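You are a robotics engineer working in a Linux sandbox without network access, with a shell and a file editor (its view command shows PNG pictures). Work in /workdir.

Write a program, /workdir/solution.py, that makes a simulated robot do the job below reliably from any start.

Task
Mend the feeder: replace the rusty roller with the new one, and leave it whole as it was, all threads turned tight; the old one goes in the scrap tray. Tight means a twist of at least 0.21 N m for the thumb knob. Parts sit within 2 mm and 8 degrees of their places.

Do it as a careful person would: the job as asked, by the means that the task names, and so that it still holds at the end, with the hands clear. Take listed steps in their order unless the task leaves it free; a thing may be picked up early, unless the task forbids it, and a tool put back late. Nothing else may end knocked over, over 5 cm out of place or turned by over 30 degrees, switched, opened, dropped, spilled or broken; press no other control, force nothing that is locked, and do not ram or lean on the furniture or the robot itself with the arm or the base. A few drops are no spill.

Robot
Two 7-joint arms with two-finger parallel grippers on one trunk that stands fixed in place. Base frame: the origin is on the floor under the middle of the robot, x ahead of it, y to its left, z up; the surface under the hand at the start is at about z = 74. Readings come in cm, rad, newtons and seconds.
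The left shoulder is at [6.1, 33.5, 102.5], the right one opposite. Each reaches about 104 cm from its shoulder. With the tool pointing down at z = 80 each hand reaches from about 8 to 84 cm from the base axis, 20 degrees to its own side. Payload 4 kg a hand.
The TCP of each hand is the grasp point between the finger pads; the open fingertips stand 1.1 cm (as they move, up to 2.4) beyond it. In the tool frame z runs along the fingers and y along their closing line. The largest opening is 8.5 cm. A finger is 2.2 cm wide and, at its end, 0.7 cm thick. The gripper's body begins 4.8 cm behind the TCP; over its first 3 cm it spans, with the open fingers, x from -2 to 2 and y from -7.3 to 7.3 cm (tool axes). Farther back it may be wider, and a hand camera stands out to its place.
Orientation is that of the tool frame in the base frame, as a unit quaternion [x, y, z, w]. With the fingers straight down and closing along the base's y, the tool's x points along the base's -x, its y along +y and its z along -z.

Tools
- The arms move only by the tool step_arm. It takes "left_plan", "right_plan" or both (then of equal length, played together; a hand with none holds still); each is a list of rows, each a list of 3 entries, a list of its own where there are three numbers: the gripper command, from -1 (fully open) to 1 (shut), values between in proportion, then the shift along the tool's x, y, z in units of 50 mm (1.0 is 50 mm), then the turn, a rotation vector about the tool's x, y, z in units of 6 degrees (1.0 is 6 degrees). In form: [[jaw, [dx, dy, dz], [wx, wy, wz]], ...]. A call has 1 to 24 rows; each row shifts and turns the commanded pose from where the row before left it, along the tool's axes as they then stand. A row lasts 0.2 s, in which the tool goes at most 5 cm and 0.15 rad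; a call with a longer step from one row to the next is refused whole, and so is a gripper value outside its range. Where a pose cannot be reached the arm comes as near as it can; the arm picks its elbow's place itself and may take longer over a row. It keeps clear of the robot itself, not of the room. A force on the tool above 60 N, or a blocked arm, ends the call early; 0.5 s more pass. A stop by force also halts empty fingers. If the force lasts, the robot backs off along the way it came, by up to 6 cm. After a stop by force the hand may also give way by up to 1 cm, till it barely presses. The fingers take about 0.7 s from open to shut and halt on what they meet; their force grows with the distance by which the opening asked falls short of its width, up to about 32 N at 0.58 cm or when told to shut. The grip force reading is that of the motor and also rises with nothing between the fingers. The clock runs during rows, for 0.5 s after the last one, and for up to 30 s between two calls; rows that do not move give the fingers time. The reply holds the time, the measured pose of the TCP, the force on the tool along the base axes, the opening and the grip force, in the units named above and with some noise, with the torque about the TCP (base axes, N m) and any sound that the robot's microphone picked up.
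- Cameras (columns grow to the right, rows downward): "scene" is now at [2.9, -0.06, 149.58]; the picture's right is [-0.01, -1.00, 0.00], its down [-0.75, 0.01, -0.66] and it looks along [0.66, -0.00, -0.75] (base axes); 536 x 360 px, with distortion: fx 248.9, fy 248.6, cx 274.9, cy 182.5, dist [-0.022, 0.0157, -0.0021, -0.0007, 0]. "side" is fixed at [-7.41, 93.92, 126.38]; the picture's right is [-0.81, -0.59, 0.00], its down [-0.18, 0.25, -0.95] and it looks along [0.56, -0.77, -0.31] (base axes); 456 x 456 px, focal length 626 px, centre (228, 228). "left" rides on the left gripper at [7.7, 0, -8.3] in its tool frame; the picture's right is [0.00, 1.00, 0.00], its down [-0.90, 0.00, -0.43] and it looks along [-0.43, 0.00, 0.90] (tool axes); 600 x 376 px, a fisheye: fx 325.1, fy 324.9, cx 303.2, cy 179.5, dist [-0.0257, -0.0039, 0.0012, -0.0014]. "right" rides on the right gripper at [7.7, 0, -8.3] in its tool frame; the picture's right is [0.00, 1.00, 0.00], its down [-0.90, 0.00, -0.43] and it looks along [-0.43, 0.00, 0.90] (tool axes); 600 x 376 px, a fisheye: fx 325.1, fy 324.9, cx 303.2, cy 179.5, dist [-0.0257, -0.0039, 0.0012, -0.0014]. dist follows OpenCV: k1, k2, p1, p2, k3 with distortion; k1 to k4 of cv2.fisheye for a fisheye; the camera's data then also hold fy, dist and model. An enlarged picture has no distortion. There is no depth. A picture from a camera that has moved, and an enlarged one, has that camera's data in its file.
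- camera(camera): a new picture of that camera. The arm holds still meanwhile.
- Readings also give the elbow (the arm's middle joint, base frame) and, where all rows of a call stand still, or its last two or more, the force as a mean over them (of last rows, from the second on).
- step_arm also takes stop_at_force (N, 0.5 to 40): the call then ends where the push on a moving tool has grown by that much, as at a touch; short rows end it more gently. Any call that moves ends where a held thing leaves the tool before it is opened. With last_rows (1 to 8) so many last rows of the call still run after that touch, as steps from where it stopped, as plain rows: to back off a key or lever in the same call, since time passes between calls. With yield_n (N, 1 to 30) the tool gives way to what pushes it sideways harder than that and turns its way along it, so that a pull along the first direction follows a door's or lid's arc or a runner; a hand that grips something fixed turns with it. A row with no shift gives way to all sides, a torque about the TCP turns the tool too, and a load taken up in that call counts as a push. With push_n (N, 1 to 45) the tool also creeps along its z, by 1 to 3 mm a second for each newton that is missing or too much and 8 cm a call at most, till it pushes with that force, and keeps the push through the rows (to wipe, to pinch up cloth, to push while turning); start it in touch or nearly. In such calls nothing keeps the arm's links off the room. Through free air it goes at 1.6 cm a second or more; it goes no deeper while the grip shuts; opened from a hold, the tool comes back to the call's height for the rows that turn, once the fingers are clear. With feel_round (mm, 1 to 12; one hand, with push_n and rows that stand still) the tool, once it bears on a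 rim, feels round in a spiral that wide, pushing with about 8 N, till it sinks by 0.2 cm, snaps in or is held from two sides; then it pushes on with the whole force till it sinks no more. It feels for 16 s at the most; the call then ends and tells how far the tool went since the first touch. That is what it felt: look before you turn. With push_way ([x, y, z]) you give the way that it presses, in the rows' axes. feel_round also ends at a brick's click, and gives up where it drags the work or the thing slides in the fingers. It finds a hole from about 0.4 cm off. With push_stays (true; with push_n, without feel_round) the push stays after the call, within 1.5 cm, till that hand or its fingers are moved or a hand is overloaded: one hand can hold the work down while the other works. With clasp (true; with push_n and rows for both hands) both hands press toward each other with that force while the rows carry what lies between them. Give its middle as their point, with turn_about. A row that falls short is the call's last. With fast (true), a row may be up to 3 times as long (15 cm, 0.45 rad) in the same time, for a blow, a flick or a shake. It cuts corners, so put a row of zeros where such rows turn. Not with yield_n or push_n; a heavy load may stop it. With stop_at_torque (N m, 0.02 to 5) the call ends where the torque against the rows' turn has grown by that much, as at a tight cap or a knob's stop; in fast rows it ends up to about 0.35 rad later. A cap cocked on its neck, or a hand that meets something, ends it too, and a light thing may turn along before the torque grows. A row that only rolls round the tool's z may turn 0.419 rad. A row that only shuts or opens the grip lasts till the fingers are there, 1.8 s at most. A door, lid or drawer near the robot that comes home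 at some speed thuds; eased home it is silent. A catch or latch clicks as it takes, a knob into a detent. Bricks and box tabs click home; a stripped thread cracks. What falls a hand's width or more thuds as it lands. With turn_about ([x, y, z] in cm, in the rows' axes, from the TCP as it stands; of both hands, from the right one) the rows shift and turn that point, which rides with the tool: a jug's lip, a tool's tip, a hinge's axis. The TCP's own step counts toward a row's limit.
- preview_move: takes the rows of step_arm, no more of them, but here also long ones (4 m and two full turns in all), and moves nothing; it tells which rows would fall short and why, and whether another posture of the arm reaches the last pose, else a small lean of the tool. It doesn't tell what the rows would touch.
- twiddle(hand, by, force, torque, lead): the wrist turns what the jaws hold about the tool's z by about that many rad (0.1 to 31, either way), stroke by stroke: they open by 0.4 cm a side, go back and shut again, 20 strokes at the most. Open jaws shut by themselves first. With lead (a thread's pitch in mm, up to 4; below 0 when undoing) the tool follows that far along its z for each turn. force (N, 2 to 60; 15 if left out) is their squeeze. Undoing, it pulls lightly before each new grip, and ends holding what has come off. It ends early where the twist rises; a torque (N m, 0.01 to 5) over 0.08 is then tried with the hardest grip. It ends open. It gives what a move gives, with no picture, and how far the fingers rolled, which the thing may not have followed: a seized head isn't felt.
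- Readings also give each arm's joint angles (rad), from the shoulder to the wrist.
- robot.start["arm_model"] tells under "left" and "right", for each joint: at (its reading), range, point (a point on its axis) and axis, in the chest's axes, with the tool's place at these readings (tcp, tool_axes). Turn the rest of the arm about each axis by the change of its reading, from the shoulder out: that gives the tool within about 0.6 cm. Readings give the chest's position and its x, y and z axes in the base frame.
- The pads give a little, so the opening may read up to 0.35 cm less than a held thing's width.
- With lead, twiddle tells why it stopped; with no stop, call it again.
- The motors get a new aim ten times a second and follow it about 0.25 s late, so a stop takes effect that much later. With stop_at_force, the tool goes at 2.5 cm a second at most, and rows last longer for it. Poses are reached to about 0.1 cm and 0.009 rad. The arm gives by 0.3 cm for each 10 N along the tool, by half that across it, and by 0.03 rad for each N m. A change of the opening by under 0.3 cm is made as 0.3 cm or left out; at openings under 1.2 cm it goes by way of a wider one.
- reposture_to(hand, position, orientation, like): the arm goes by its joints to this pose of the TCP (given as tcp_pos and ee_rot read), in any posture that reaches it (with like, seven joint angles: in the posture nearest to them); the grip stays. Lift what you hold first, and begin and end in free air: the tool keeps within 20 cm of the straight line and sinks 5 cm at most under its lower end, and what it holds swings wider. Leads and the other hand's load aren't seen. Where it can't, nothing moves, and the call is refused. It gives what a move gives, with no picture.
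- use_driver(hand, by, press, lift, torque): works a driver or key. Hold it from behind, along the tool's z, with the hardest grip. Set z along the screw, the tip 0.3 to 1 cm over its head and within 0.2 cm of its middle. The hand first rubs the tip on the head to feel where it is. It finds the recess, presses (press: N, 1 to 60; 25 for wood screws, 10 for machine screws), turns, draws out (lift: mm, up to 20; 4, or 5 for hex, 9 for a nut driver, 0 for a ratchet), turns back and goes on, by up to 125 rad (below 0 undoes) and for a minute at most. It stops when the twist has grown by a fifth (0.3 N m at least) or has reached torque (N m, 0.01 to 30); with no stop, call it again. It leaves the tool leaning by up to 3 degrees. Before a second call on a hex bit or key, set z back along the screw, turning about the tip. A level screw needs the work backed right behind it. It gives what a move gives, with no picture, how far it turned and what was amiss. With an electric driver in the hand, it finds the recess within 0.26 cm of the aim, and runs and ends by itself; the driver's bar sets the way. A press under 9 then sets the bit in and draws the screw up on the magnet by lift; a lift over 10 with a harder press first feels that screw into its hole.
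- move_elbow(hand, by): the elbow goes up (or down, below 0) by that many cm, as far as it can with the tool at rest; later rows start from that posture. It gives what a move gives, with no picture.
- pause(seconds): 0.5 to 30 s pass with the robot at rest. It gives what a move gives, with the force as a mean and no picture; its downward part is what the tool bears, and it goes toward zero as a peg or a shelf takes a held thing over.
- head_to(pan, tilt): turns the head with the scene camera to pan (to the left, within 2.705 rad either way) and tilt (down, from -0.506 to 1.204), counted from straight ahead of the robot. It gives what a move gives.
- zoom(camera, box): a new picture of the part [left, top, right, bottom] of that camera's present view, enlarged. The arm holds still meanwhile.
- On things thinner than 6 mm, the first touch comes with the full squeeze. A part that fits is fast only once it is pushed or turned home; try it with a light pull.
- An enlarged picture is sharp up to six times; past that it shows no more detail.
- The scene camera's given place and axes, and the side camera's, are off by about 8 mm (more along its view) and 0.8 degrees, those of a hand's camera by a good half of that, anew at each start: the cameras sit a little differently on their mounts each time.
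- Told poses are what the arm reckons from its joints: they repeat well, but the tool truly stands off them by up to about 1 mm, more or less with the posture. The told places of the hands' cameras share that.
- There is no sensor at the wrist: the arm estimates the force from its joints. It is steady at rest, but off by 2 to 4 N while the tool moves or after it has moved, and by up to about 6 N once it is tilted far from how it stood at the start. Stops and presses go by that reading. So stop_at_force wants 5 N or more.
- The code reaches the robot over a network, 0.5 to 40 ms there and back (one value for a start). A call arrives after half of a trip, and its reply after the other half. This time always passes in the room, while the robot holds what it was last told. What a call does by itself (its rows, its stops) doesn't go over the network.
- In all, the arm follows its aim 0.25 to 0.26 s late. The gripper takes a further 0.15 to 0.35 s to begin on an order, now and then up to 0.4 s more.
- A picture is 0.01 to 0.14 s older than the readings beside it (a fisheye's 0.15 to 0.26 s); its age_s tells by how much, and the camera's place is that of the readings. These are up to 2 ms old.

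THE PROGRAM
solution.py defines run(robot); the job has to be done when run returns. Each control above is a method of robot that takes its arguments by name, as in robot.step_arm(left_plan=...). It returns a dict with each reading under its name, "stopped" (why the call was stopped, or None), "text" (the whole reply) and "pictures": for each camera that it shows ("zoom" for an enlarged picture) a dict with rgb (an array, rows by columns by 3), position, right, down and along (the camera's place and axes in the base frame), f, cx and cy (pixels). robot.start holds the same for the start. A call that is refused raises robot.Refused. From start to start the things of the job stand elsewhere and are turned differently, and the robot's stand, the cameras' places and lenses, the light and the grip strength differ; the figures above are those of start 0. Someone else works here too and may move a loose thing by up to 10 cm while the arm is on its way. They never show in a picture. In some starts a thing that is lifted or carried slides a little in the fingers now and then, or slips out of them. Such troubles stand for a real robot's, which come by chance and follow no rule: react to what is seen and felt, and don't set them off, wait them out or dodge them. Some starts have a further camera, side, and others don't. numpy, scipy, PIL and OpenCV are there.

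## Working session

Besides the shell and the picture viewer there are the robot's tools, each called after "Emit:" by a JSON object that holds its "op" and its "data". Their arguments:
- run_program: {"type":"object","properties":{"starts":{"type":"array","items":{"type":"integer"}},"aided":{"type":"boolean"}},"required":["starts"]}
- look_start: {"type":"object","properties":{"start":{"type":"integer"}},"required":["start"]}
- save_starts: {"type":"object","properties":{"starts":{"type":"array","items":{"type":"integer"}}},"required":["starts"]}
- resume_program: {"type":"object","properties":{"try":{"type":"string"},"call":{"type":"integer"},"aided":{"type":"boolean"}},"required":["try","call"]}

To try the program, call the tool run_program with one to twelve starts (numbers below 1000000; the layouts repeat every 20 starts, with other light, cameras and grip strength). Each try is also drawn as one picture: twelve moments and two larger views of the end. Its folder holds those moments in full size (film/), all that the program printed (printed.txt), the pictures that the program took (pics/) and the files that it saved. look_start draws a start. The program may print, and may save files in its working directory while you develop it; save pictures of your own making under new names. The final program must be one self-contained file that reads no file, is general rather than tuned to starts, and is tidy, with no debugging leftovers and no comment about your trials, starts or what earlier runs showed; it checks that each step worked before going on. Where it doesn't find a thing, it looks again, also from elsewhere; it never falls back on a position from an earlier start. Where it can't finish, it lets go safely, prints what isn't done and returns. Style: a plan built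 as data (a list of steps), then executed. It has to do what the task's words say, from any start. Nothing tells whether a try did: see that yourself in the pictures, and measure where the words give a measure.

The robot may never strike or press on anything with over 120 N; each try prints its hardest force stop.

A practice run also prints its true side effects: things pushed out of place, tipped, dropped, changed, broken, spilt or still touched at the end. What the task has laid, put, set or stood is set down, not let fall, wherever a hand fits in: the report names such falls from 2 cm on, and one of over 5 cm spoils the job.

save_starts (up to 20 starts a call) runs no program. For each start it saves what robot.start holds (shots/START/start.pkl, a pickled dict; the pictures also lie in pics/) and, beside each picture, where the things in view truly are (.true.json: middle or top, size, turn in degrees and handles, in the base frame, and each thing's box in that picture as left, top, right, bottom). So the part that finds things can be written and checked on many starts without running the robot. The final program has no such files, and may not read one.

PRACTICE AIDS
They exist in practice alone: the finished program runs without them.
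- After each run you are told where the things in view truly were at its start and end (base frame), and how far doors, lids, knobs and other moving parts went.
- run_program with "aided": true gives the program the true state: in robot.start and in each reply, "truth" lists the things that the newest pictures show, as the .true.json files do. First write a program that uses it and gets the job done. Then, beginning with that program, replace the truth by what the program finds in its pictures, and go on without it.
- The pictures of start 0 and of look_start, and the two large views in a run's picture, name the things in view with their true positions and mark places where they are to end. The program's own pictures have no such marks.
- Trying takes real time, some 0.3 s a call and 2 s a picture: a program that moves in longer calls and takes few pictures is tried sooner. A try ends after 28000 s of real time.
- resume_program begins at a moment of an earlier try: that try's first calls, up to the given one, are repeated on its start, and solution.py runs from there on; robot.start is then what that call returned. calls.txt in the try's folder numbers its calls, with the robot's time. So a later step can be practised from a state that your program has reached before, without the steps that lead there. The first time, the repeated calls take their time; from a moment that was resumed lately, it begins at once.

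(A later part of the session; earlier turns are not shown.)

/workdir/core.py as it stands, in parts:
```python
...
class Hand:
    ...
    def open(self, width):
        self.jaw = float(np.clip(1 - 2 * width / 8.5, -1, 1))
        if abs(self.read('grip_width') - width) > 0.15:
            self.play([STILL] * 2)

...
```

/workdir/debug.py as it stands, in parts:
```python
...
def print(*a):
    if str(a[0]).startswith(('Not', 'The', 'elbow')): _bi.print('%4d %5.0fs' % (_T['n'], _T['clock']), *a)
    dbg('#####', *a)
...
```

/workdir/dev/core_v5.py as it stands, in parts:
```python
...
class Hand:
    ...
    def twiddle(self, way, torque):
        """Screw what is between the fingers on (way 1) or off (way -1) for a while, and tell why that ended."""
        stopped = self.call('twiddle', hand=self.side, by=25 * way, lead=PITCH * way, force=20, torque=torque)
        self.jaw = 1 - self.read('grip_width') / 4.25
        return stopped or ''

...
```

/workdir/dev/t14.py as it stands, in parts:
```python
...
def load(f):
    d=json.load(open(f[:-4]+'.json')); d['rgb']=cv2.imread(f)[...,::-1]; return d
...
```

View /workdir/runs/032_start140/film.png

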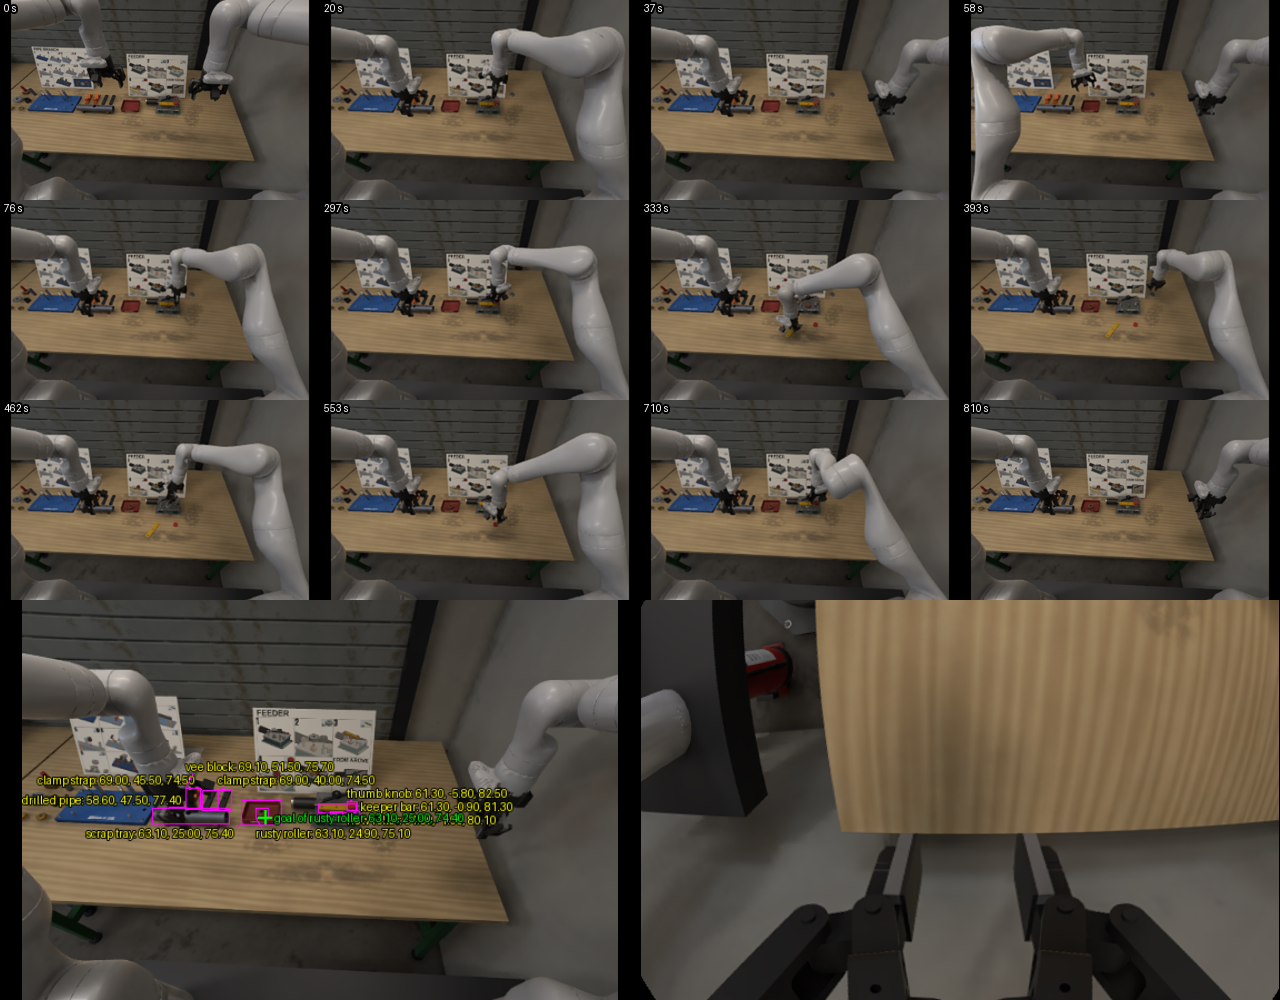

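```bash
cd /workdir && ls runs/032_start140/pics | head -40; ls v | head -80; ls *.md notes* 2>/dev/null
```

```text
000_left.json
000_left.png
000_right.json
000_right.png
000_scene.json
000_scene.png
000_side.json
000_side.png
004_zoom.json
004_zoom.png
005_zoom.json
005_zoom.png
007_zoom.json
007_zoom.png
010_zoom.json
010_zoom.png
012_zoom.json
012_zoom.png
015_zoom.json
015_zoom.png
027_zoom.json
027_zoom.png
030_zoom.json
030_zoom.png
032_zoom.json
032_zoom.png
035_zoom.json
035_zoom.png
037_zoom.json
037_zoom.png
038_zoom.json
038_zoom.png
041_zoom.json
041_zoom.png
044_zoom.json
044_zoom.png
049_zoom.json
049_zoom.png
066_zoom.json
066_zoom.png
a.png
b.png
cal_006.png
cal_008.png
cal_010.png
cal_012.png
cal_017.png
cal_019.png
cal_021.png
cal_023.png
cal_028.png
cal_030.png
cal_032.png
cal_034.png
cal_039.png
cal_041.png
cal_043.png
cal_045.png
cal_050.png
cal_052.png
cal_054.png
cal_056.png
cal_061.png
cal_063.png
cal_065.png
cal_067.png
cal_075.png
cal_077.png
cal_079.png
cal_081.png
rec
scenes0.png
scenes1.png
```

Emit:
{"op": "run_program", "data": {"starts": [152,153,154,155,156,157,158,159,163,166,170,179]}}

```text
start 152: the program ran to its end; ended at 717 s after 191 calls; force stops 0; side effects: none; picture: runs/033_start152/film.png
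truly, at the start (base frame, cm): new roller middle [48.1, -22.6, 74.7], turned -118.0 degrees; keeper bar middle [51.3, -1.0, 81.3], turned -90.0 degrees; thumb knob middle [51.3, -5.8, 82.5], turned -90.0 degrees; rusty roller middle [51.3, -1.0, 80.1], turned -90.0 degrees; scrap tray top [53.1, 25.0, 74.4], turned -90.0 degrees; scrap tray middle [53.1, 25.0, 75.4], turned -90.0 degrees; leaflet middle [74.0, 6.4, 87.3], turned -91.0 degrees; drilled pipe middle [48.6, 47.5, 77.4], turned -90.0 degrees; clamp strap middle [59.0, 40.0, 74.5], turned -90.0 degrees
truly, at the end (base frame, cm): new roller middle [51.3, -1.0, 80.1], turned -91.0 degrees; keeper bar middle [51.3, -1.0, 81.3], turned -90.0 degrees; thumb knob middle [51.3, -5.8, 82.5], turned -60.0 degrees; rusty roller middle [53.2, 24.9, 75.1], turned -120.0 degrees; scrap tray top [53.1, 25.0, 74.4], turned -90.0 degrees; drilled pipe middle [48.6, 47.5, 77.4], turned -90.0 degrees; scrap tray middle [53.1, 25.0, 75.4], turned -90.0 degrees; clamp strap middle [59.0, 40.0, 74.5], turned -90.0 degrees; clamp strap middle [59.0, 45.5, 74.5], turned -90.0 degrees; vee block middle [59.1, 51.5, 75.7], turned -90.0 degrees; vee block middle [59.1, 57.5, 75.7], turned -90.0 degrees; leaflet middle [74.0, 6.4, 87.3], turned -91.0 degrees
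find the feeder
find the scrap tray
unscrew the knob
put the knob aside
put the bar aside
see how the shaft is turned
put the rusty roller in the scrap tray
put the new roller on the shaft
put the bar back
put the knob back and turn it tight
  the knob took a twist of about 0.48 N m
take the hands away
The feeder is mended.

start 153: the program ran to its end; ended at 694 s after 191 calls; force stops 0; side effects: none; picture: runs/033_start153/film.png
truly, at the start (base frame, cm): new roller middle [43.3, -20.4, 74.7], turned -73.0 degrees; keeper bar middle [56.3, -6.0, 81.3], turned -90.0 degrees; thumb knob middle [56.3, -10.8, 82.5], turned -90.0 degrees; rusty roller middle [56.3, -6.0, 80.1], turned -90.0 degrees; scrap tray top [58.1, 20.0, 74.4], turned -90.0 degrees; scrap tray middle [58.1, 20.0, 75.4], turned -90.0 degrees; drilled pipe middle [53.6, 42.5, 77.4], turned -90.0 degrees; clamp strap middle [64.0, 35.0, 74.5], turned -90.0 degrees; clamp strap middle [64.0, 40.5, 74.5], turned -90.0 degrees; leaflet middle [83.1, 7.3, 87.3], turned -98.0 degrees; vee block middle [64.1, 46.5, 75.7], turned -90.0 degrees
truly, at the end (base frame, cm): new roller middle [56.3, -6.0, 80.1], turned -90.0 degrees; keeper bar middle [56.3, -5.9, 81.3], turned -90.0 degrees; thumb knob middle [56.3, -10.8, 82.5], turned -74.0 degrees; rusty roller middle [58.1, 20.1, 75.1], turned 180.0 degrees; scrap tray top [58.1, 20.0, 74.4], turned -90.0 degrees; drilled pipe middle [53.6, 42.5, 77.4], turned -90.0 degrees; clamp strap middle [64.0, 35.0, 74.5], turned -90.0 degrees; clamp strap middle [64.0, 40.5, 74.5], turned -90.0 degrees; scrap tray middle [58.1, 20.0, 75.4], turned -90.0 degrees; vee block middle [64.1, 46.5, 75.7], turned -90.0 degrees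; vee block middle [64.1, 52.5, 75.7], turned -90.0 degrees
find the feeder
find the scrap tray
unscrew the knob
put the knob aside
put the bar aside
see how the shaft is turned
put the rusty roller in the scrap tray
put the new roller on the shaft
put the bar back
put the knob back and turn it tight
  the knob took a twist of about 0.51 N m
take the hands away
The feeder is mended.

start 154: the program ran to its end; ended at 703 s after 184 calls; force stops 0; side effects: none; picture: runs/033_start154/film.png
truly, at the start (base frame, cm): new roller middle [55.0, -30.6, 74.7], turned -58.0 degrees; keeper bar middle [56.3, -16.0, 81.3], turned -90.0 degrees; thumb knob middle [56.3, -20.8, 82.5], turned -90.0 degrees; rusty roller middle [56.3, -16.0, 80.1], turned -90.0 degrees; scrap tray top [58.1, 10.0, 74.4], turned -90.0 degrees; scrap tray middle [58.1, 10.0, 75.4], turned -90.0 degrees; drilled pipe middle [53.6, 32.5, 77.4], turned -90.0 degrees; clamp strap middle [64.0, 25.0, 74.5], turned -90.0 degrees
truly, at the end (base frame, cm): new roller middle [56.3, -16.0, 80.1], turned -89.0 degrees; keeper bar middle [56.3, -16.0, 81.3], turned -90.0 degrees; thumb knob middle [56.3, -20.8, 82.5], turned -113.0 degrees; rusty roller middle [58.1, 10.1, 75.1], turned -45.0 degrees; scrap tray top [58.1, 10.0, 74.4], turned -90.0 degrees; drilled pipe middle [53.6, 32.5, 77.4], turned -90.0 degrees; vee block middle [64.1, 36.5, 75.7], turned -90.0 degrees; clamp strap middle [64.0, 30.5, 74.5], turned -90.0 degrees; vee block middle [64.1, 42.5, 75.7], turned -90.0 degrees; clamp strap middle [64.0, 25.0, 74.5], turned -90.0 degrees; scrap tray middle [58.1, 10.0, 75.4], turned -90.0 degrees
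find the feeder
find the scrap tray
unscrew the knob
put the knob aside
put the bar aside
see how the shaft is turned
put the rusty roller in the scrap tray
put the new roller on the shaft
put the bar back
put the knob back and turn it tight
  the knob took a twist of about 0.39 N m
take the hands away
The feeder is mended.

start 155: the program ran to its end; ended at 826 s after 242 calls; force stops 0; side effects: none; picture: runs/033_start155/film.png
truly, at the start (base frame, cm): new roller middle [39.0, -6.4, 74.7], turned 109.0 degrees; keeper bar middle [51.3, -11.0, 81.3], turned -90.0 degrees; thumb knob middle [51.3, -15.8, 82.5], turned -90.0 degrees; rusty roller middle [51.3, -11.0, 80.1], turned -90.0 degrees; scrap tray top [53.1, 15.0, 74.4], turned -90.0 degrees; scrap tray middle [53.1, 15.0, 75.4], turned -90.0 degrees; drilled pipe middle [48.6, 37.5, 77.4], turned -90.0 degrees; clamp strap middle [59.0, 30.0, 74.5], turned -90.0 degrees; clamp strap middle [59.0, 35.5, 74.5], turned -90.0 degrees; leaflet middle [75.3, -15.1, 87.3], turned -75.0 degrees; vee block middle [59.1, 41.5, 75.7], turned -90.0 degrees
truly, at the end (base frame, cm): new roller middle [51.3, -11.0, 80.1], turned 90.0 degrees; keeper bar middle [51.3, -11.0, 81.3], turned -90.0 degrees; thumb knob middle [51.3, -15.8, 82.5], turned -96.0 degrees; rusty roller middle [53.1, 15.0, 75.1], turned -30.0 degrees; scrap tray top [53.1, 15.0, 74.4], turned -90.0 degrees; drilled pipe middle [48.6, 37.5, 77.4], turned -90.0 degrees; clamp strap middle [59.0, 35.5, 74.5], turned -90.0 degrees; vee block middle [59.1, 41.5, 75.7], turned -90.0 degrees; clamp strap middle [59.0, 30.0, 74.5], turned -90.0 degrees; vee block middle [59.1, 47.5, 75.7], turned -90.0 degrees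; scrap tray middle [53.1, 15.0, 75.4], turned -90.0 degrees; leaflet middle [75.3, -15.1, 87.3], turned -75.0 degrees
find the feeder
find the scrap tray
unscrew the knob
put the knob aside
put the bar aside
  the bar has slipped out of the fingers
see how the shaft is turned
put the rusty roller in the scrap tray
put the new roller on the shaft
  the new roller has slipped out of the fingers
  the new roller has slipped out of the fingers
put the bar back
put the knob back and turn it tight
  the knob took a twist of about 0.38 N m
take the hands away
The feeder is mended.

start 156: the program ran to its end; ended at 722 s after 191 calls; force stops 0; side effects: none; picture: runs/033_start156/film.png
truly, at the start (base frame, cm): new roller middle [60.4, -8.4, 74.7], turned -15.0 degrees; keeper bar middle [66.3, -11.0, 81.3], turned -90.0 degrees; thumb knob middle [66.3, -15.8, 82.5], turned -90.0 degrees; rusty roller middle [66.3, -11.0, 80.1], turned -90.0 degrees; scrap tray top [68.1, 15.0, 74.4], turned -90.0 degrees; scrap tray middle [68.1, 15.0, 75.4], turned -90.0 degrees; drilled pipe middle [63.6, 37.5, 77.4], turned -90.0 degrees; leaflet middle [88.0, -17.5, 87.3], turned -90.0 degrees
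truly, at the end (base frame, cm): new roller middle [66.3, -10.9, 80.1], turned -90.0 degrees; keeper bar middle [66.3, -11.0, 81.3], turned -90.0 degrees; thumb knob middle [66.3, -15.8, 82.5], turned -69.0 degrees; rusty roller middle [68.1, 15.0, 75.1], turned -165.0 degrees; scrap tray top [68.1, 15.0, 74.4], turned -90.0 degrees; drilled pipe middle [63.6, 37.5, 77.4], turned -90.0 degrees; clamp strap middle [74.0, 35.5, 74.5], turned -90.0 degrees; vee block middle [74.1, 41.5, 75.7], turned -90.0 degrees; clamp strap middle [74.0, 30.0, 74.5], turned -90.0 degrees; scrap tray middle [68.1, 15.0, 75.4], turned -90.0 degrees; vee block middle [74.1, 47.5, 75.7], turned -90.0 degrees
find the feeder
find the scrap tray
unscrew the knob
put the knob aside
put the bar aside
see how the shaft is turned
put the rusty roller in the scrap tray
put the new roller on the shaft
put the bar back
put the knob back and turn it tight
  the knob took a twist of about 0.53 N m
take the hands away
The feeder is mended.

start 157: the program ran to its end; ended at 468 s after 308 calls; force stops 0; side effects: none; picture: runs/033_start157/film.png
truly, at the start (base frame, cm): new roller middle [71.5, -14.2, 74.7], turned -101.0 degrees; keeper bar middle [61.3, -1.0, 81.3], turned -90.0 degrees; thumb knob middle [61.3, -5.8, 82.5], turned -90.0 degrees; rusty roller middle [61.3, -1.0, 80.1], turned -90.0 degrees; scrap tray top [63.1, 25.0, 74.4], turned -90.0 degrees; scrap tray middle [63.1, 25.0, 75.4], turned -90.0 degrees
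truly, at the end (base frame, cm): new roller middle [71.5, -14.2, 74.7], turned -101.0 degrees; keeper bar middle [61.3, -1.0, 81.3], turned -90.0 degrees; thumb knob middle [61.3, -5.8, 82.5], turned -90.0 degrees; rusty roller middle [61.3, -1.0, 80.1], turned -90.0 degrees; scrap tray top [63.1, 25.0, 74.4], turned -90.0 degrees; drilled pipe middle [58.6, 47.5, 77.4], turned -90.0 degrees; scrap tray middle [63.1, 25.0, 75.4], turned -90.0 degrees; clamp strap middle [69.0, 40.0, 74.5], turned -90.0 degrees; clamp strap middle [69.0, 45.5, 74.5], turned -90.0 degrees; vee block middle [69.1, 51.5, 75.7], turned -90.0 degrees; vee block middle [69.1, 57.5, 75.7], turned -90.0 degrees
find the feeder
find the scrap tray
unscrew the knob
  the knob does not come off
  the knob does not come off
  the knob does not come off
  the knob does not come off
  the knob does not come off
  the knob does not come off
  the knob does not come off
  the knob does not come off
  the knob does not come off
  the knob does not come off
Not done: unscrew the knob; put the knob aside; put the bar aside; see how the shaft is turned; put the rusty roller in the scrap tray; put the new roller on the shaft; put the bar back; put the knob back and turn it tight; take the hands away

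start 158: the program ran to its end; ended at 714 s after 194 calls; force stops 0; side effects: none; picture: runs/033_start158/film.png
truly, at the start (base frame, cm): new roller middle [77.4, -9.3, 74.7], turned 59.0 degrees; keeper bar middle [61.3, -1.0, 81.3], turned -90.0 degrees; thumb knob middle [61.3, -5.8, 82.5], turned -90.0 degrees; rusty roller middle [61.3, -1.0, 80.1], turned -90.0 degrees; scrap tray top [63.1, 25.0, 74.4], turned -90.0 degrees; scrap tray middle [63.1, 25.0, 75.4], turned -90.0 degrees; drilled pipe middle [58.6, 47.5, 77.4], turned -90.0 degrees
truly, at the end (base frame, cm): new roller middle [61.3, -1.0, 80.1], turned 91.0 degrees; keeper bar middle [61.3, -0.9, 81.3], turned -90.0 degrees; thumb knob middle [61.3, -5.8, 82.5], turned -55.0 degrees; rusty roller middle [63.2, 25.0, 75.1], turned -120.0 degrees; scrap tray top [63.1, 25.0, 74.4], turned -90.0 degrees; drilled pipe middle [58.6, 47.5, 77.4], turned -90.0 degrees; scrap tray middle [63.1, 25.0, 75.4], turned -90.0 degrees; clamp strap middle [69.0, 40.0, 74.5], turned -90.0 degrees; clamp strap middle [69.0, 45.5, 74.5], turned -90.0 degrees; vee block middle [69.1, 51.5, 75.7], turned -90.0 degrees; vee block middle [69.1, 57.5, 75.7], turned -90.0 degrees
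find the feeder
find the scrap tray
unscrew the knob
put the knob aside
put the bar aside
see how the shaft is turned
put the rusty roller in the scrap tray
put the new roller on the shaft
put the bar back
put the knob back and turn it tight
  the knob took a twist of about 0.41 N m
take the hands away
The feeder is mended.

start 159: the program ran to its end; ended at 795 s after 214 calls; force stops 0; side effects: none; picture: runs/033_start159/film.png
truly, at the start (base frame, cm): new roller middle [75.2, -19.6, 74.7], turned 57.0 degrees; keeper bar middle [61.3, -1.0, 81.3], turned -90.0 degrees; thumb knob middle [61.3, -5.8, 82.5], turned -90.0 degrees; rusty roller middle [61.3, -1.0, 80.1], turned -90.0 degrees; scrap tray top [63.1, 25.0, 74.4], turned -90.0 degrees; scrap tray middle [63.1, 25.0, 75.4], turned -90.0 degrees; drilled pipe middle [58.6, 47.5, 77.4], turned -90.0 degrees; clamp strap middle [69.0, 40.0, 74.5], turned -90.0 degrees; clamp strap middle [69.0, 45.5, 74.5], turned -90.0 degrees
truly, at the end (base frame, cm): new roller middle [61.3, -1.0, 80.1], turned 90.0 degrees; keeper bar middle [61.3, -1.0, 81.3], turned -90.0 degrees; thumb knob middle [61.3, -5.8, 82.5], turned -57.0 degrees; rusty roller middle [63.2, 25.0, 75.1], turned -120.0 degrees; scrap tray top [63.1, 25.0, 74.4], turned -90.0 degrees; drilled pipe middle [58.6, 47.5, 77.4], turned -90.0 degrees; scrap tray middle [63.1, 25.0, 75.4], turned -90.0 degrees; clamp strap middle [69.0, 40.0, 74.5], turned -90.0 degrees; clamp strap middle [69.0, 45.5, 74.5], turned -90.0 degrees; vee block middle [69.1, 51.5, 75.7], turned -90.0 degrees; vee block middle [69.1, 57.5, 75.7], turned -90.0 degrees
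find the feeder
find the scrap tray
unscrew the knob
put the knob aside
put the bar aside
  the bar has slipped out of the fingers
see how the shaft is turned
put the rusty roller in the scrap tray
put the new roller on the shaft
put the bar back
put the knob back and turn it tight
  the knob took a twist of about 0.44 N m
take the hands away
The feeder is mended.

start 163: the program ran to its end; ended at 742 s after 195 calls; force stops 0; side effects: none; picture: runs/033_start163/film.png
truly, at the start (base frame, cm): new roller middle [46.7, -29.8, 74.7], turned -7.0 degrees; keeper bar middle [56.3, -16.0, 81.3], turned -90.0 degrees; thumb knob middle [56.3, -20.8, 82.5], turned -90.0 degrees; rusty roller middle [56.3, -16.0, 80.1], turned -90.0 degrees; scrap tray top [58.1, 10.0, 74.4], turned -90.0 degrees; scrap tray middle [58.1, 10.0, 75.4], turned -90.0 degrees; drilled pipe middle [53.6, 32.5, 77.4], turned -90.0 degrees; clamp strap middle [64.0, 25.0, 74.5], turned -90.0 degrees
truly, at the end (base frame, cm): new roller middle [56.3, -16.0, 80.1], turned 0.0 degrees; keeper bar middle [56.3, -15.9, 81.3], turned -90.0 degrees; thumb knob middle [56.3, -20.8, 82.5], turned -93.0 degrees; rusty roller middle [58.0, 10.0, 75.1], turned -31.0 degrees; scrap tray top [58.1, 10.0, 74.4], turned -90.0 degrees; drilled pipe middle [53.6, 32.5, 77.4], turned -90.0 degrees; vee block middle [64.1, 36.5, 75.7], turned -90.0 degrees; clamp strap middle [64.0, 30.5, 74.5], turned -90.0 degrees; vee block middle [64.1, 42.5, 75.7], turned -90.0 degrees; clamp strap middle [64.0, 25.0, 74.5], turned -90.0 degrees; scrap tray middle [58.1, 10.0, 75.4], turned -90.0 degrees
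find the feeder
find the scrap tray
unscrew the knob
put the knob aside
put the bar aside
see how the shaft is turned
put the rusty roller in the scrap tray
put the new roller on the shaft
put the bar back
  the bar is not where it was
put the knob back and turn it tight
  the knob took a twist of about 0.51 N m
take the hands away
The feeder is mended.

start 166: the program ran to its end; ended at 715 s after 199 calls; force stops 0; side effects: none; picture: runs/033_start166/film.png
truly, at the start (base frame, cm): new roller middle [73.6, -14.6, 74.7], turned -88.0 degrees; keeper bar middle [66.3, -1.0, 81.3], turned -90.0 degrees; thumb knob middle [66.3, -5.8, 82.5], turned -90.0 degrees; rusty roller middle [66.3, -1.0, 80.1], turned -90.0 degrees; scrap tray top [68.1, 25.0, 74.4], turned -90.0 degrees
truly, at the end (base frame, cm): new roller middle [66.3, -1.0, 80.1], turned -88.0 degrees; keeper bar middle [66.3, -0.9, 81.3], turned -90.0 degrees; thumb knob middle [66.3, -5.8, 82.5], turned -66.0 degrees; rusty roller middle [68.4, 25.1, 75.1], turned -75.0 degrees; scrap tray top [68.1, 25.0, 74.4], turned -90.0 degrees; drilled pipe middle [63.6, 47.5, 77.4], turned -90.0 degrees; scrap tray middle [68.1, 25.0, 75.4], turned -90.0 degrees; clamp strap middle [74.0, 40.0, 74.5], turned -90.0 degrees; clamp strap middle [74.0, 45.5, 74.5], turned -90.0 degrees; vee block middle [74.1, 51.5, 75.7], turned -90.0 degrees; vee block middle [74.1, 57.5, 75.7], turned -90.0 degrees
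find the feeder
find the scrap tray
unscrew the knob
put the knob aside
put the bar aside
see how the shaft is turned
put the rusty roller in the scrap tray
put the new roller on the shaft
put the bar back
put the knob back and turn it tight
  the knob took a twist of about 0.50 N m
take the hands away
The feeder is mended.

start 170: the program ran to its end; ended at 833 s after 227 calls; force stops 0; side effects: none; picture: runs/033_start170/film.png
truly, at the start (base frame, cm): new roller middle [67.0, -14.7, 74.7], turned -165.0 degrees; keeper bar middle [56.3, -1.0, 81.3], turned -90.0 degrees; thumb knob middle [56.3, -5.8, 82.5], turned -90.0 degrees; rusty roller middle [56.3, -1.0, 80.1], turned -90.0 degrees; scrap tray top [46.5, 0.5, 74.4], turned -109.0 degrees; scrap tray middle [46.5, 0.5, 75.4], turned -109.0 degrees
truly, at the end (base frame, cm): new roller middle [56.3, -1.0, 80.1], turned 179.0 degrees; keeper bar middle [56.3, -1.0, 81.3], turned -90.0 degrees; thumb knob middle [56.3, -5.8, 82.5], turned -72.0 degrees; rusty roller middle [46.6, 0.5, 75.1], turned -60.0 degrees; scrap tray top [46.5, 0.5, 74.4], turned -109.0 degrees; drilled pipe middle [53.6, 47.5, 77.4], turned -90.0 degrees; clamp strap middle [64.0, 40.0, 74.5], turned -90.0 degrees; clamp strap middle [64.0, 45.5, 74.5], turned -90.0 degrees; vee block middle [64.1, 51.5, 75.7], turned -90.0 degrees; vee block middle [64.1, 57.5, 75.7], turned -90.0 degrees; scrap tray middle [46.5, 0.5, 75.4], turned -109.0 degrees
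find the feeder
find the scrap tray
unscrew the knob
put the knob aside
put the bar aside
  the bar has slipped out of the fingers
see how the shaft is turned
put the rusty roller in the scrap tray
put the new roller on the shaft
put the bar back
  the bar has slipped out of the fingers
put the knob back and turn it tight
  the knob took a twist of about 0.44 N m
take the hands away
The feeder is mended.

start 179: the program ran to its end; ended at 709 s after 187 calls; force stops 0; side effects: none; picture: runs/033_start179/film.png
truly, at the start (base frame, cm): new roller middle [75.2, -19.6, 74.7], turned 57.0 degrees; keeper bar middle [61.3, -1.0, 81.3], turned -90.0 degrees; thumb knob middle [61.3, -5.8, 82.5], turned -90.0 degrees; rusty roller middle [61.3, -1.0, 80.1], turned -90.0 degrees; scrap tray top [63.1, 25.0, 74.4], turned -90.0 degrees; scrap tray middle [63.1, 25.0, 75.4], turned -90.0 degrees
truly, at the end (base frame, cm): new roller middle [61.3, -1.0, 80.1], turned 92.0 degrees; keeper bar middle [61.3, -0.9, 81.3], turned -90.0 degrees; thumb knob middle [61.3, -5.8, 82.5], turned -56.0 degrees; rusty roller middle [63.3, 25.0, 75.1], turned -120.0 degrees; scrap tray top [63.1, 25.0, 74.4], turned -90.0 degrees; drilled pipe middle [58.6, 47.5, 77.4], turned -90.0 degrees; scrap tray middle [63.1, 25.0, 75.4], turned -90.0 degrees; clamp strap middle [69.0, 40.0, 74.5], turned -90.0 degrees; clamp strap middle [69.0, 45.5, 74.5], turned -90.0 degrees; vee block middle [69.1, 51.5, 75.7], turned -90.0 degrees; vee block middle [69.1, 57.5, 75.7], turned -90.0 degrees
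find the feeder
find the scrap tray
unscrew the knob
put the knob aside
put the bar aside
see how the shaft is turned
put the rusty roller in the scrap tray
put the new roller on the shaft
put the bar back
put the knob back and turn it tight
  the knob took a twist of about 0.49 N m
take the hands away
The feeder is mended.
```

```bash
cd /workdir && cut -c1-220 runs/033_start157/calls.txt | sed -n 40,110p; ls runs/033_start157/pics | grep png | tr '\n' ' '; cat build.sh; cat debug.py; cat lg.sh
```

```text
40 73.7 s step_arm
41 74.6 s step_arm
42 75.5 s step_arm
43 78.1 s twiddle
44 79.6 s step_arm
45 80.3 s step_arm
46 82.9 s twiddle
47 84.4 s step_arm
48 85.1 s step_arm
49 86.0 s step_arm
50 86.9 s step_arm
51 87.8 s step_arm
52 88.7 s step_arm
53 91.3 s twiddle
54 93.0 s step_arm
55 93.7 s step_arm
56 96.3 s twiddle
57 97.8 s step_arm
58 98.5 s step_arm
59 101.1 s twiddle
60 102.6 s step_arm
61 103.3 s step_arm
62 104.2 s step_arm
63 105.1 s step_arm
64 106.0 s step_arm
65 107.0 s step_arm
66 108.7 s step_arm
67 110.4 s step_arm
68 110.4 s zoom
69 113.3 s step_arm
70 115.9 s twiddle
71 117.4 s step_arm
72 118.1 s step_arm
73 120.7 s twiddle
74 122.2 s step_arm
75 122.9 s step_arm
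76 123.8 s step_arm
77 124.7 s step_arm
78 125.7 s step_arm
79 128.2 s twiddle
80 129.8 s step_arm
81 130.5 s step_arm
82 133.1 s twiddle
83 134.6 s step_arm
84 135.3 s step_arm
85 136.2 s step_arm
86 137.2 s step_arm
87 138.1 s step_arm
88 141.0 s twiddle
89 142.5 s step_arm
90 143.4 s step_arm
91 146.0 s twiddle
92 147.3 s step_arm
93 148.0 s step_arm
94 148.9 s step_arm
95 149.8 s step_arm
96 150.7 s step_arm
97 151.6 s step_arm
98 153.3 s step_arm
99 155.0 s step_arm
100 155.0 s zoom
101 158.0 s step_arm
102 160.6 s twiddle
103 162.1 s step_arm
104 162.8 s step_arm
105 165.4 s twiddle
106 166.9 s step_arm
107 167.6 s step_arm
108 170.2 s twiddle
109 171.7 s step_arm
110 172.4 s step_arm
000_left.png 000_right.png 000_scene.png 000_side.png 004_zoom.png 005_zoom.png 007_zoom.png 010_zoom.png 012_zoom.png 015_zoom.png 025_zoom.png 028_zoom.png 030_zoom.png 033_zoom.png 035_zoom.png 036_zoom.png 039_zoom.png 042_zoom.png 047_zoom.png 085_zoom.png 123_zoom.png 156_zoom.png 183_zoom.png 213_zoom.png 242_zoom.png 267_zoom.png 295_zoom.png 323_zoom.png #!/bin/sh
cd /workdir; cat core.py debug.py $@ > solution.py; python3 -m py_compile solution.py


# ======== practice hooks ========
import time as _time, pickle as _pickle, builtins as _bi, sys as _sys
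_log = open('log.txt', 'w'); np.set_printoptions(suppress=True)
_T = {'truth': {}, 'n': 0, 'clock': 0, 'elbow': 0, 't0': _time.time()}
_NAMES = {'knob': 'thumb knob', 'bar': 'keeper bar'}
def dbg(*a):
    _log.write(' '.join(str(x) for x in a) + '\n'); _log.flush()
def print(*a):
    if str(a[0]).startswith(('Not', 'The', 'elbow')): _bi.print('%4d %5.0fs' % (_T['n'], _T['clock']), *a)
    dbg('#####', *a)
def _p(T):
    return '%s yaw %.1f tilt %.1f' % (T[:3, 3].round(2), np.degrees(heading(T[:3, 0])), np.degrees(tilt(T)))
class _Robot:
    def __init__(s, r): s.r, s.start, s.Refused = r, r.start, r.Refused
    def __getattr__(s, name):
        def f(**kw):
            try: out = getattr(s.r, name)(**kw)
            except s.r.Refused as e:
                dbg('REFUSED', name, e); raise
            _T['n'] += 1; _T['clock'] = out.get('clock', _T['clock'])
            for t in out.get('truth', []):
                if 'centre' in t: _T['truth'][t['name']] = (t, _T['n'])
            side = kw.get('hand') or ('left' if 'left_plan' in kw else 'right' if 'right_plan' in kw else None)
            if side:
                T = frame(out[side + '_tcp_pos'], Rotation.from_quat(out[side + '_ee_rot']).as_matrix()); y, l = yaw_and_lean(T)
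                _T['elbow'] = min(_T['elbow'], out['right_elbow'][1])
                extra = [x for x in out['text'].split('\n') if not x.startswith(('clock', 'left_', 'right_', 'chest', 'head pan', 'stopped', 'hardest', 'stops so', 'left joints', 'right joints'))]
                dbg(_T['n'], '%.0fs' % out['clock'], name[:7], side[0], len(kw.get(side + '_plan', [])), {k: v for k, v in kw.items() if k not in ('hand', 'left_plan', 'right_plan')} or '',
                    T[:3, 3], 'yaw %.1f' % np.degrees(y), np.degrees(l[:2]).round(1), 'F', out[side + '_ft_force'], 'w', out[side + '_grip_width'], 'g', out[side + '_gripper_force'], 'tq', out[side + '_ft_torque'][2], 'j7 %.1f' % out[side + '_joint angles'][6], 'el %.0f' % out[side + '_elbow'][1], (out['stopped'] or '')[:90], extra or '')
            else:
                dbg(_T['n'], name, kw.get('camera'))
            return out
        return f
_measure = Shape.measure
def _draw(self, view, pose, q, who):
    im = np.clip(view.rgb[..., ::-1] * (130.0 / view.wood[2]), 0, 255).astype(np.uint8).copy()
    m = self.match(view, pose, 0.04)
    if m:
        for u, w, d in zip(view.pixels(carry(pose, m.points)), m.weights, m.misses(pose)):
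            cv2.circle(im, tuple(int(c) for c in np.round(u * 16)), 18, (0, 255, 0) if w > 0.5 and abs(d) < 0.03 else (255, 0, 255), -1, cv2.LINE_AA, 4)
    cv2.putText(im, '%d %s q %.2f' % (_T['n'], who, q), (5, 50), 0, 0.9, (0, 255, 255), 2)
    cv2.imwrite('%s_%03d.jpg' % ('rec' if who == 'rec' else 'fit', _T['n']), im)
def _m(self, view, guesses, *a, **k):
    pose, q = _measure(self, view, guesses, *a, **k)
    if not _T.get('quiet'):
        dbg('     fit', self.tint, len(guesses), 'q %.2f' % q, _p(pose)); _draw(self, view, pose, q, _sys._getframe(1).f_code.co_name)
    return pose, q
Shape.measure = _m
def _truth(part, pose):
    t = _T['truth'].get(_NAMES.get(part.name, part.name))
    if t and t[1] == _T['n']:
        t = t[0]; per = 360 / (part.turns or 360)
        dbg('     ERR', part.name, (pose[:3, 3] - t['centre']).round(2), 'yaw %.1f' % ((np.degrees(heading(pose[:3, 0])) - t['yaw'] + per / 2) % per - per / 2), 'true', t['centre'], t['yaw'], 'tilt', t['tilt'])
def _wrap(name, after):
    f = getattr(Job, name)
    def g(self, *a, **k):
        out = f(self, *a, **k); after(self, out, *a); return out
    setattr(Job, name, g)
_wrap('check', lambda j, o, h, p, *a: _truth(p, p.pose))
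_wrap('find', lambda j, o, p: _truth(p, p.pose) if not p.hand else 0)
def _grip(j, o, p):
    dbg('     grip', p.grip[:3, 3].round(2), 'axis', np.degrees(p.grip[:2, 2]).round(1), 'yaw %.1f' % np.degrees(heading(p.grip[:3, 0]))); _truth(p, p.hand.pose @ p.grip)
_wrap('check_grip', _grip)
_wrap('place_feeder', lambda j, o, m: dbg('     feeder', _p(m), 'mount', j.hands[0].mount.round(3)))
_wrap('spots', lambda j, o, v, p: dbg('     spots', p.name, [s[:3, 3].round(1) for s in o]))
_wrap('finger_tight', lambda j, o, h: print('twist %.2f' % o))
_judge = Job.judge
def _j(self, part, views, pose):
    o = _judge(self, part, views, pose); _T.setdefault('jud', []).append(o); return o
Job.judge = _j
_suggest = Job.suggest
def _s(self, part, view, place):
    t0 = _time.time(); _T['quiet'] = 1; o = _suggest(self, part, view, place); _T['quiet'] = 0
    t = _T['truth'].get(_NAMES.get(part.name, part.name)); t = t[0] if t else None
    _T.setdefault('rec', []).append(dict(n=_T['n'], part=part.name, place=place, wood=view.wood, cam=view.pose, truth=t, home=self.bar.home, call=_T.get('call', 0)))
    dbg('     suggest %.1fs' % (_time.time() - t0)); _T['quiet'] = 1
    return o
Job.suggest = _s
def _rec(j, o, p, place):
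    _T['quiet'] = 0; _T['call'] = _T.get('call', 0) + 1
    t = _T['truth'].get(_NAMES.get(p.name, p.name)); jud = _T.pop('jud', None)
    if jud:
        sc, v, pose = max(jud, key=lambda x: x[0]); _draw(p.shape, v, pose, sc, 'rec')
        dbg('     REC', p.name, o, 's %.2f' % sc, _p(pose), '| true', t and (t[0]['centre'], t[0]['yaw'], t[0]['tilt'], t[1]))
_wrap('recognise', _rec)
_wrap('drag', lambda j, o, p: dbg('#####   DRAG', p.name))
_wrap('best_grip', lambda j, o, p, pl, h: dbg('     best_grip', len(pl), o[0] and (o[0].side, o[1][:3, 3].round(2), o[1][:3, 2].round(2))))
_leaf = find_leaflets
def find_leaflets(view, table):
    out = _leaf(view, table); dbg('     leaflets', [(_p(inverse(b.into)), b.low[0].round(1), b.high[0].round(1)) for b in out]); return out
_run = run
def run(robot):
    try: _run(_Robot(robot))
    finally:
        _pickle.dump(_T.get('rec'), open('rec.pkl', 'wb'))
        print('elbow min', _T['elbow'], 'real %.0f s' % (_time.time() - _T['t0']))
#!/bin/sh
# lg.sh run_dir from to
awk -v a=$2 -v b=$3 '/^[0-9]+ /{n=$1} n>=a && n<=b' runs/$1/log.txt | sed 's/step_ar //; s/; the commanded pose.*//; s/{.stop_at_force.: \([0-9]*\)}/sf\1/; s/ g [0-9.]* tq [-0-9.]*//' | cut -c1-${4:-170}
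```

View /workdir/runs/033_start157/film.png

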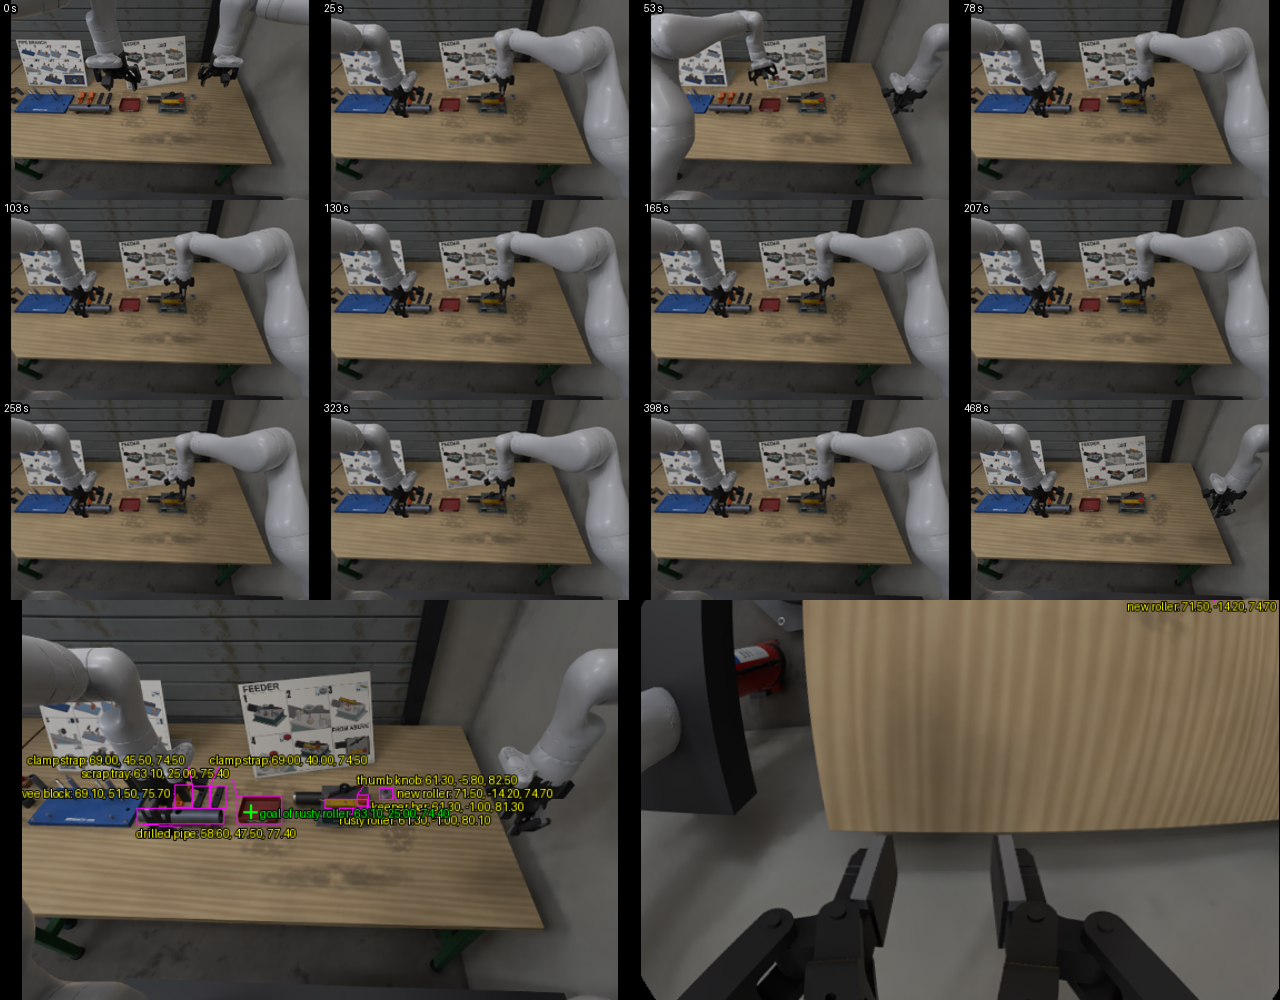

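```bash
cd /workdir && cp core.py dev/core_v7.py && cat > solution.py <<'EOF'
def show(tag, r):
    print(tag, r.get('clock'), r['right_tcp_pos'], r['right_ee_rot'], 'F', r['right_ft_force'], 'T', r['right_ft_torque'], 'w', r['right_grip_width'], 'g', r['right_gripper_force'], 'j', r['right_joint angles'], '|', r.get('stopped'), r.get('fingers rolled'))
def run(robot):
    show('start', robot.start)
    r = robot.twiddle(hand='right', by=-25, lead=-1.0, force=20, torque=0.6)
    show('tw', r)
    print(r['text'])
    robot.camera(camera='right')
EOF
```

```text
(no output)
```

Emit:
{"op": "resume_program", "data": {"try": "runs/033_start157", "call": 42}}

```text
start 157: the program ran to its end; ended at 78 s after 2 calls; force stops 0; side effects: none; picture: runs/034_start157/film.png
truly, at the start (base frame, cm): new roller middle [71.5, -14.2, 74.7], turned -101.0 degrees; keeper bar middle [61.3, -1.0, 81.3], turned -90.0 degrees; thumb knob middle [61.3, -5.8, 82.5], turned -90.0 degrees; rusty roller middle [61.3, -1.0, 80.1], turned -90.0 degrees; scrap tray top [63.1, 25.0, 74.4], turned -90.0 degrees; scrap tray middle [63.1, 25.0, 75.4], turned -90.0 degrees
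truly, at the end (base frame, cm): new roller middle [71.5, -14.2, 74.7], turned -101.0 degrees; keeper bar middle [61.3, -1.0, 81.3], turned -90.0 degrees; thumb knob middle [61.3, -5.8, 82.5], turned -90.0 degrees; rusty roller middle [61.3, -1.0, 80.1], turned -90.0 degrees; scrap tray top [63.1, 25.0, 74.4], turned -90.0 degrees; drilled pipe middle [58.6, 47.5, 77.4], turned -90.0 degrees; scrap tray middle [63.1, 25.0, 75.4], turned -90.0 degrees; clamp strap middle [69.0, 40.0, 74.5], turned -90.0 degrees; leaflet middle [91.4, 10.9, 87.3], turned -78.0 degrees; clamp strap middle [69.0, 45.5, 74.5], turned -90.0 degrees; vee block middle [69.1, 51.5, 75.7], turned -90.0 degrees; vee block middle [69.1, 57.5, 75.7], turned -90.0 degrees
start 75.5 [61.18, -5.93, 86.58] [0.708, 0.706, 0.002, -0.002] F [-2.4, 1.3, -0.4] T [-0.24, -0.36, -0.02] w 3.68 g 0.0 j [0.428, 0.878, -0.052, 1.082, 0.038, 1.18, 1.093] | None None
tw 78.1 [61.18, -5.92, 86.58] [0.708, 0.706, -0.001, 0.001] F [-2.6, 1.2, -0.5] T [-0.18, -0.38, -0.04] w 0.0 g 33.0 j [0.435, 0.88, -0.047, 1.077, 0.042, 1.187, 1.087] | the jaws are shut, and hold nothing 0.0
clock: 78.1
left_tcp_pos: [43.91, 35.54, 97.05]
left_ee_rot: [-0.707, 0.708, 0.001, -0.001]
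left_ft_force: [0.0, 0.5, 0.1]
left_mean force: [0.0, 0.54, 0.07]
left_ft_torque: [-0.05, 0.13, -0.04]
left_grip_width: 8.51
left_gripper_force: 0.1
left_joint angles: [-0.026, 0.251, 0.054, 1.824, -0.016, 1.066, 1.66]
left_elbow: [16.5, 33.77, 143.2]
right_tcp_pos: [61.18, -5.92, 86.58]
right_ee_rot: [0.708, 0.706, -0.001, 0.001]
right_ft_force: [-2.6, 1.2, -0.5]
right_mean force: [-2.49, 1.24, -0.45]
right_ft_torque: [-0.18, -0.38, -0.04]
right_grip_width: 0.0
right_gripper_force: 33.0
right_joint angles: [0.435, 0.88, -0.047, 1.077, 0.042, 1.187, 1.087]
right_elbow: [35.6, -19.9, 129.28]
chest position: [0.0, -0.0, 102.49]
chest axes: [[1.0, 0.0, 0.0], [0.0, 1.0, 0.0], [0.0, 0.0, 1.0]]
head pan, tilt: [0.021, 0.86]
fingers rolled: 0.0
strokes: 0
stopped: the jaws are shut, and hold nothing
```

```bash
cd /workdir && sed -n 1,42p runs/033_start157/calls.txt | tr '\n' ';'; echo; for d in runs/031_start119 runs/031_start132; do ./lg.sh $(basename $d) 14 22 220; done; cat sm.sh
```

```text
1 3.2 s reposture_to;2 6.7 s reposture_to;3 6.7 s zoom;4 6.7 s zoom;5 10.8 s step_arm;6 10.8 s zoom;7 13.1 s step_arm;8 13.1 s zoom;9 17.4 s step_arm;10 17.4 s zoom;11 19.7 s step_arm;12 19.7 s zoom;13 22.1 s step_arm;14 24.0 s step_arm;15 24.9 s step_arm;16 26.5 s step_arm;17 27.6 s step_arm;18 31.6 s step_arm;19 35.9 s step_arm;20 35.9 s zoom;21 38.2 s step_arm;22 38.2 s zoom;23 42.5 s step_arm;24 42.5 s zoom;25 44.6 s step_arm;26 44.6 s zoom;27 49.1 s step_arm;28 49.1 s zoom;29 49.1 s zoom;30 52.6 s step_arm;31 52.6 s zoom;32 57.6 s step_arm;33 57.6 s zoom;34 61.2 s step_arm;35 65.1 s step_arm;36 66.8 s step_arm;37 66.8 s zoom;38 69.6 s step_arm;39 72.2 s twiddle;40 73.7 s step_arm;41 74.6 s step_arm;42 75.5 s step_arm;
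14 25s r 2  [61.41 -5.77 89.9 ] yaw -95.6 [ 0.1 -0.2] F [0.6, 0.0, 2.3] w 0.0 j7 1.0 el -20  
15 26s r 2  [61.42 -5.75 88.15] yaw -95.7 [0.  0.3] F [-0.7, -1.1, 0.9] w 0.0 j7 1.0 el -19  
16 31s r 24 sf5 [61.45 -5.71 86.2 ] yaw -95.7 [0.  0.2] F [0.5, 0.4, 0.0] w 0.0 j7 1.0 el -19  
17 34s r 24 sf5 [61.44 -5.73 85.84] yaw -95.7 [0.  0.2] F [0.6, -1.5, 0.5] w 0.0 j7 1.0 el -19 stopped in row 10 (right hand): the force on the tool changed by as much as was asked; the 
18 35s r 5  [61.39 -5.83 90.  ] yaw -96.2 [ 0.1 -0.2] F [1.4, -1.5, -0.5] w 0.0 j7 1.0 el -20  
     feeder [61.47 -0.95 81.45] yaw -90.5 tilt 0.0 mount [-0.289  0.052  0.224 -0.007  0.005 -0.002]
19 39s r 17  [ 43.82 -35.41  97.08] yaw -89.9 [-0.1  0.2] F [1.6, 0.3, 0.6] w 0.0 j7 1.6 el -35  
20 43s l 19  [61.11  0.04 96.27] yaw 2.4 [-3.9 -6.3] F [-0.7, 0.0, 1.1] w 8.51 j7 2.4 el 23  
21 zoom left
     fit yellow 7 q 0.78 [60.92 -0.77 81.76] yaw -89.9 tilt 0.5
22 46s l 8  [63.18 -0.09 89.82] yaw 2.4 [-3.9 -6.3] F [0.6, -0.5, -0.1] w 8.51 j7 2.4 el 22  
14 25s r 2  [51.19 -5.71 89.77] yaw -90.8 [0.2 0.2] F [0.9, 0.0, -1.2] w 0.0 j7 1.0 el -21  
15 26s r 2  [51.27 -5.79 88.02] yaw -90.3 [-0.2  0. ] F [0.9, 1.3, -1.7] w 0.0 j7 1.0 el -20  
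16 31s r 24 sf5 [51.3  -5.76 86.09] yaw -90.3 [-0.2  0. ] F [-0.3, -0.9, -1.1] w 0.0 j7 1.0 el -20  
17 34s r 24 sf5 [51.31 -5.75 85.7 ] yaw -90.3 [-0.2  0. ] F [-0.2, -0.6, -2.1] w 0.0 j7 1.0 el -20 stopped in row 11 (right hand): the force on the tool changed by as much as was asked; the 
18 35s r 5  [51.25 -5.78 89.84] yaw -90.3 [-0.2 -0.1] F [2.7, 0.8, -2.0] w 0.0 j7 1.0 el -21  
     feeder [51.23 -0.92 81.31] yaw -89.6 tilt 0.0 mount [-0.29  -0.125  0.068  0.003 -0.007 -0.003]
19 39s r 16  [ 43.94 -35.55  96.77] yaw -89.7 [ 0.1 -0.2] F [2.3, 0.3, -0.8] w 0.0 j7 1.7 el -34  
20 43s l 18  [52.84 -1.11 96.21] yaw -3.2 [0.1 0.3] F [-0.8, 0.5, -0.6] w 8.52 j7 2.4 el 22  
21 zoom left
     fit yellow 7 q 0.75 [50.63 -1.05 81.75] yaw -89.6 tilt 0.8
22 46s l 8  [54.15 -1.25 89.37] yaw -3.1 [-0.2 -0.1] F [0.0, 1.1, 0.6] w 8.52 j7 2.4 el 21  
#!/bin/sh
# sm.sh run_number : troubles of every start in a run
for d in runs/$1_start*; do echo "== $d: $(grep '^##### \(Not done\|The feeder\)' $d/log.txt | cut -c7-70)"; awk '/^[0-9]+ /{n=$1} /^#####   |^##### twist|^##### FORCED|^REFUSED/{print "  " n ":" substr($0,6)}' $d/log.txt | cut -c1-${2:-130}; done
```

```bash
cd /workdir && cat core.py > solution.py && cat >> solution.py <<'EOF'


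def show(tag, r):
    print(tag, r.get('clock'), r['right_tcp_pos'], 'F', r['right_ft_force'], r.get('right_mean force'), 'w', r['right_grip_width'], '|', r.get('stopped'))
def run(robot):
    show('start', robot.start)
    r = robot.pause(seconds=0.5); show('pause', r)
    robot.camera(camera='right')
EOF
for i in 0; do python3 - <<'EOF'
import json
for n in ('015','025','047'):
    j=json.load(open(f'/workdir/runs/033_start157/pics/{n}_zoom.json')); print(n, j)
EOF
done
```

```text
015 {'position': [60.82, 4.87, 103.47], 'right': [0.9959, -0.0913, -0.0008], 'down': [-0.0821, -0.8989, 0.4305], 'along': [-0.04, -0.4286, -0.9026], 'f': 731.9, 'cx': 300.3, 'cy': 467.9, 'age_s': 0.212}
025 {'position': [52.43, 0.12, 105.69], 'right': [-0.0322, 0.9969, -0.0719], 'down': [0.8513, 0.0651, 0.5206], 'along': [0.5237, -0.0444, -0.8508], 'f': 592.1, 'cx': 300.3, 'cy': 408.6, 'age_s': 0.238}
047 {'position': [61.24, 1.69, 99.19], 'right': [1.0, -0.0037, -0.0023], 'down': [-0.0024, -0.902, 0.4318], 'along': [-0.0037, -0.4318, -0.902], 'f': 1380.2, 'cx': 314.3, 'cy': 247.7, 'age_s': 0.198}
```

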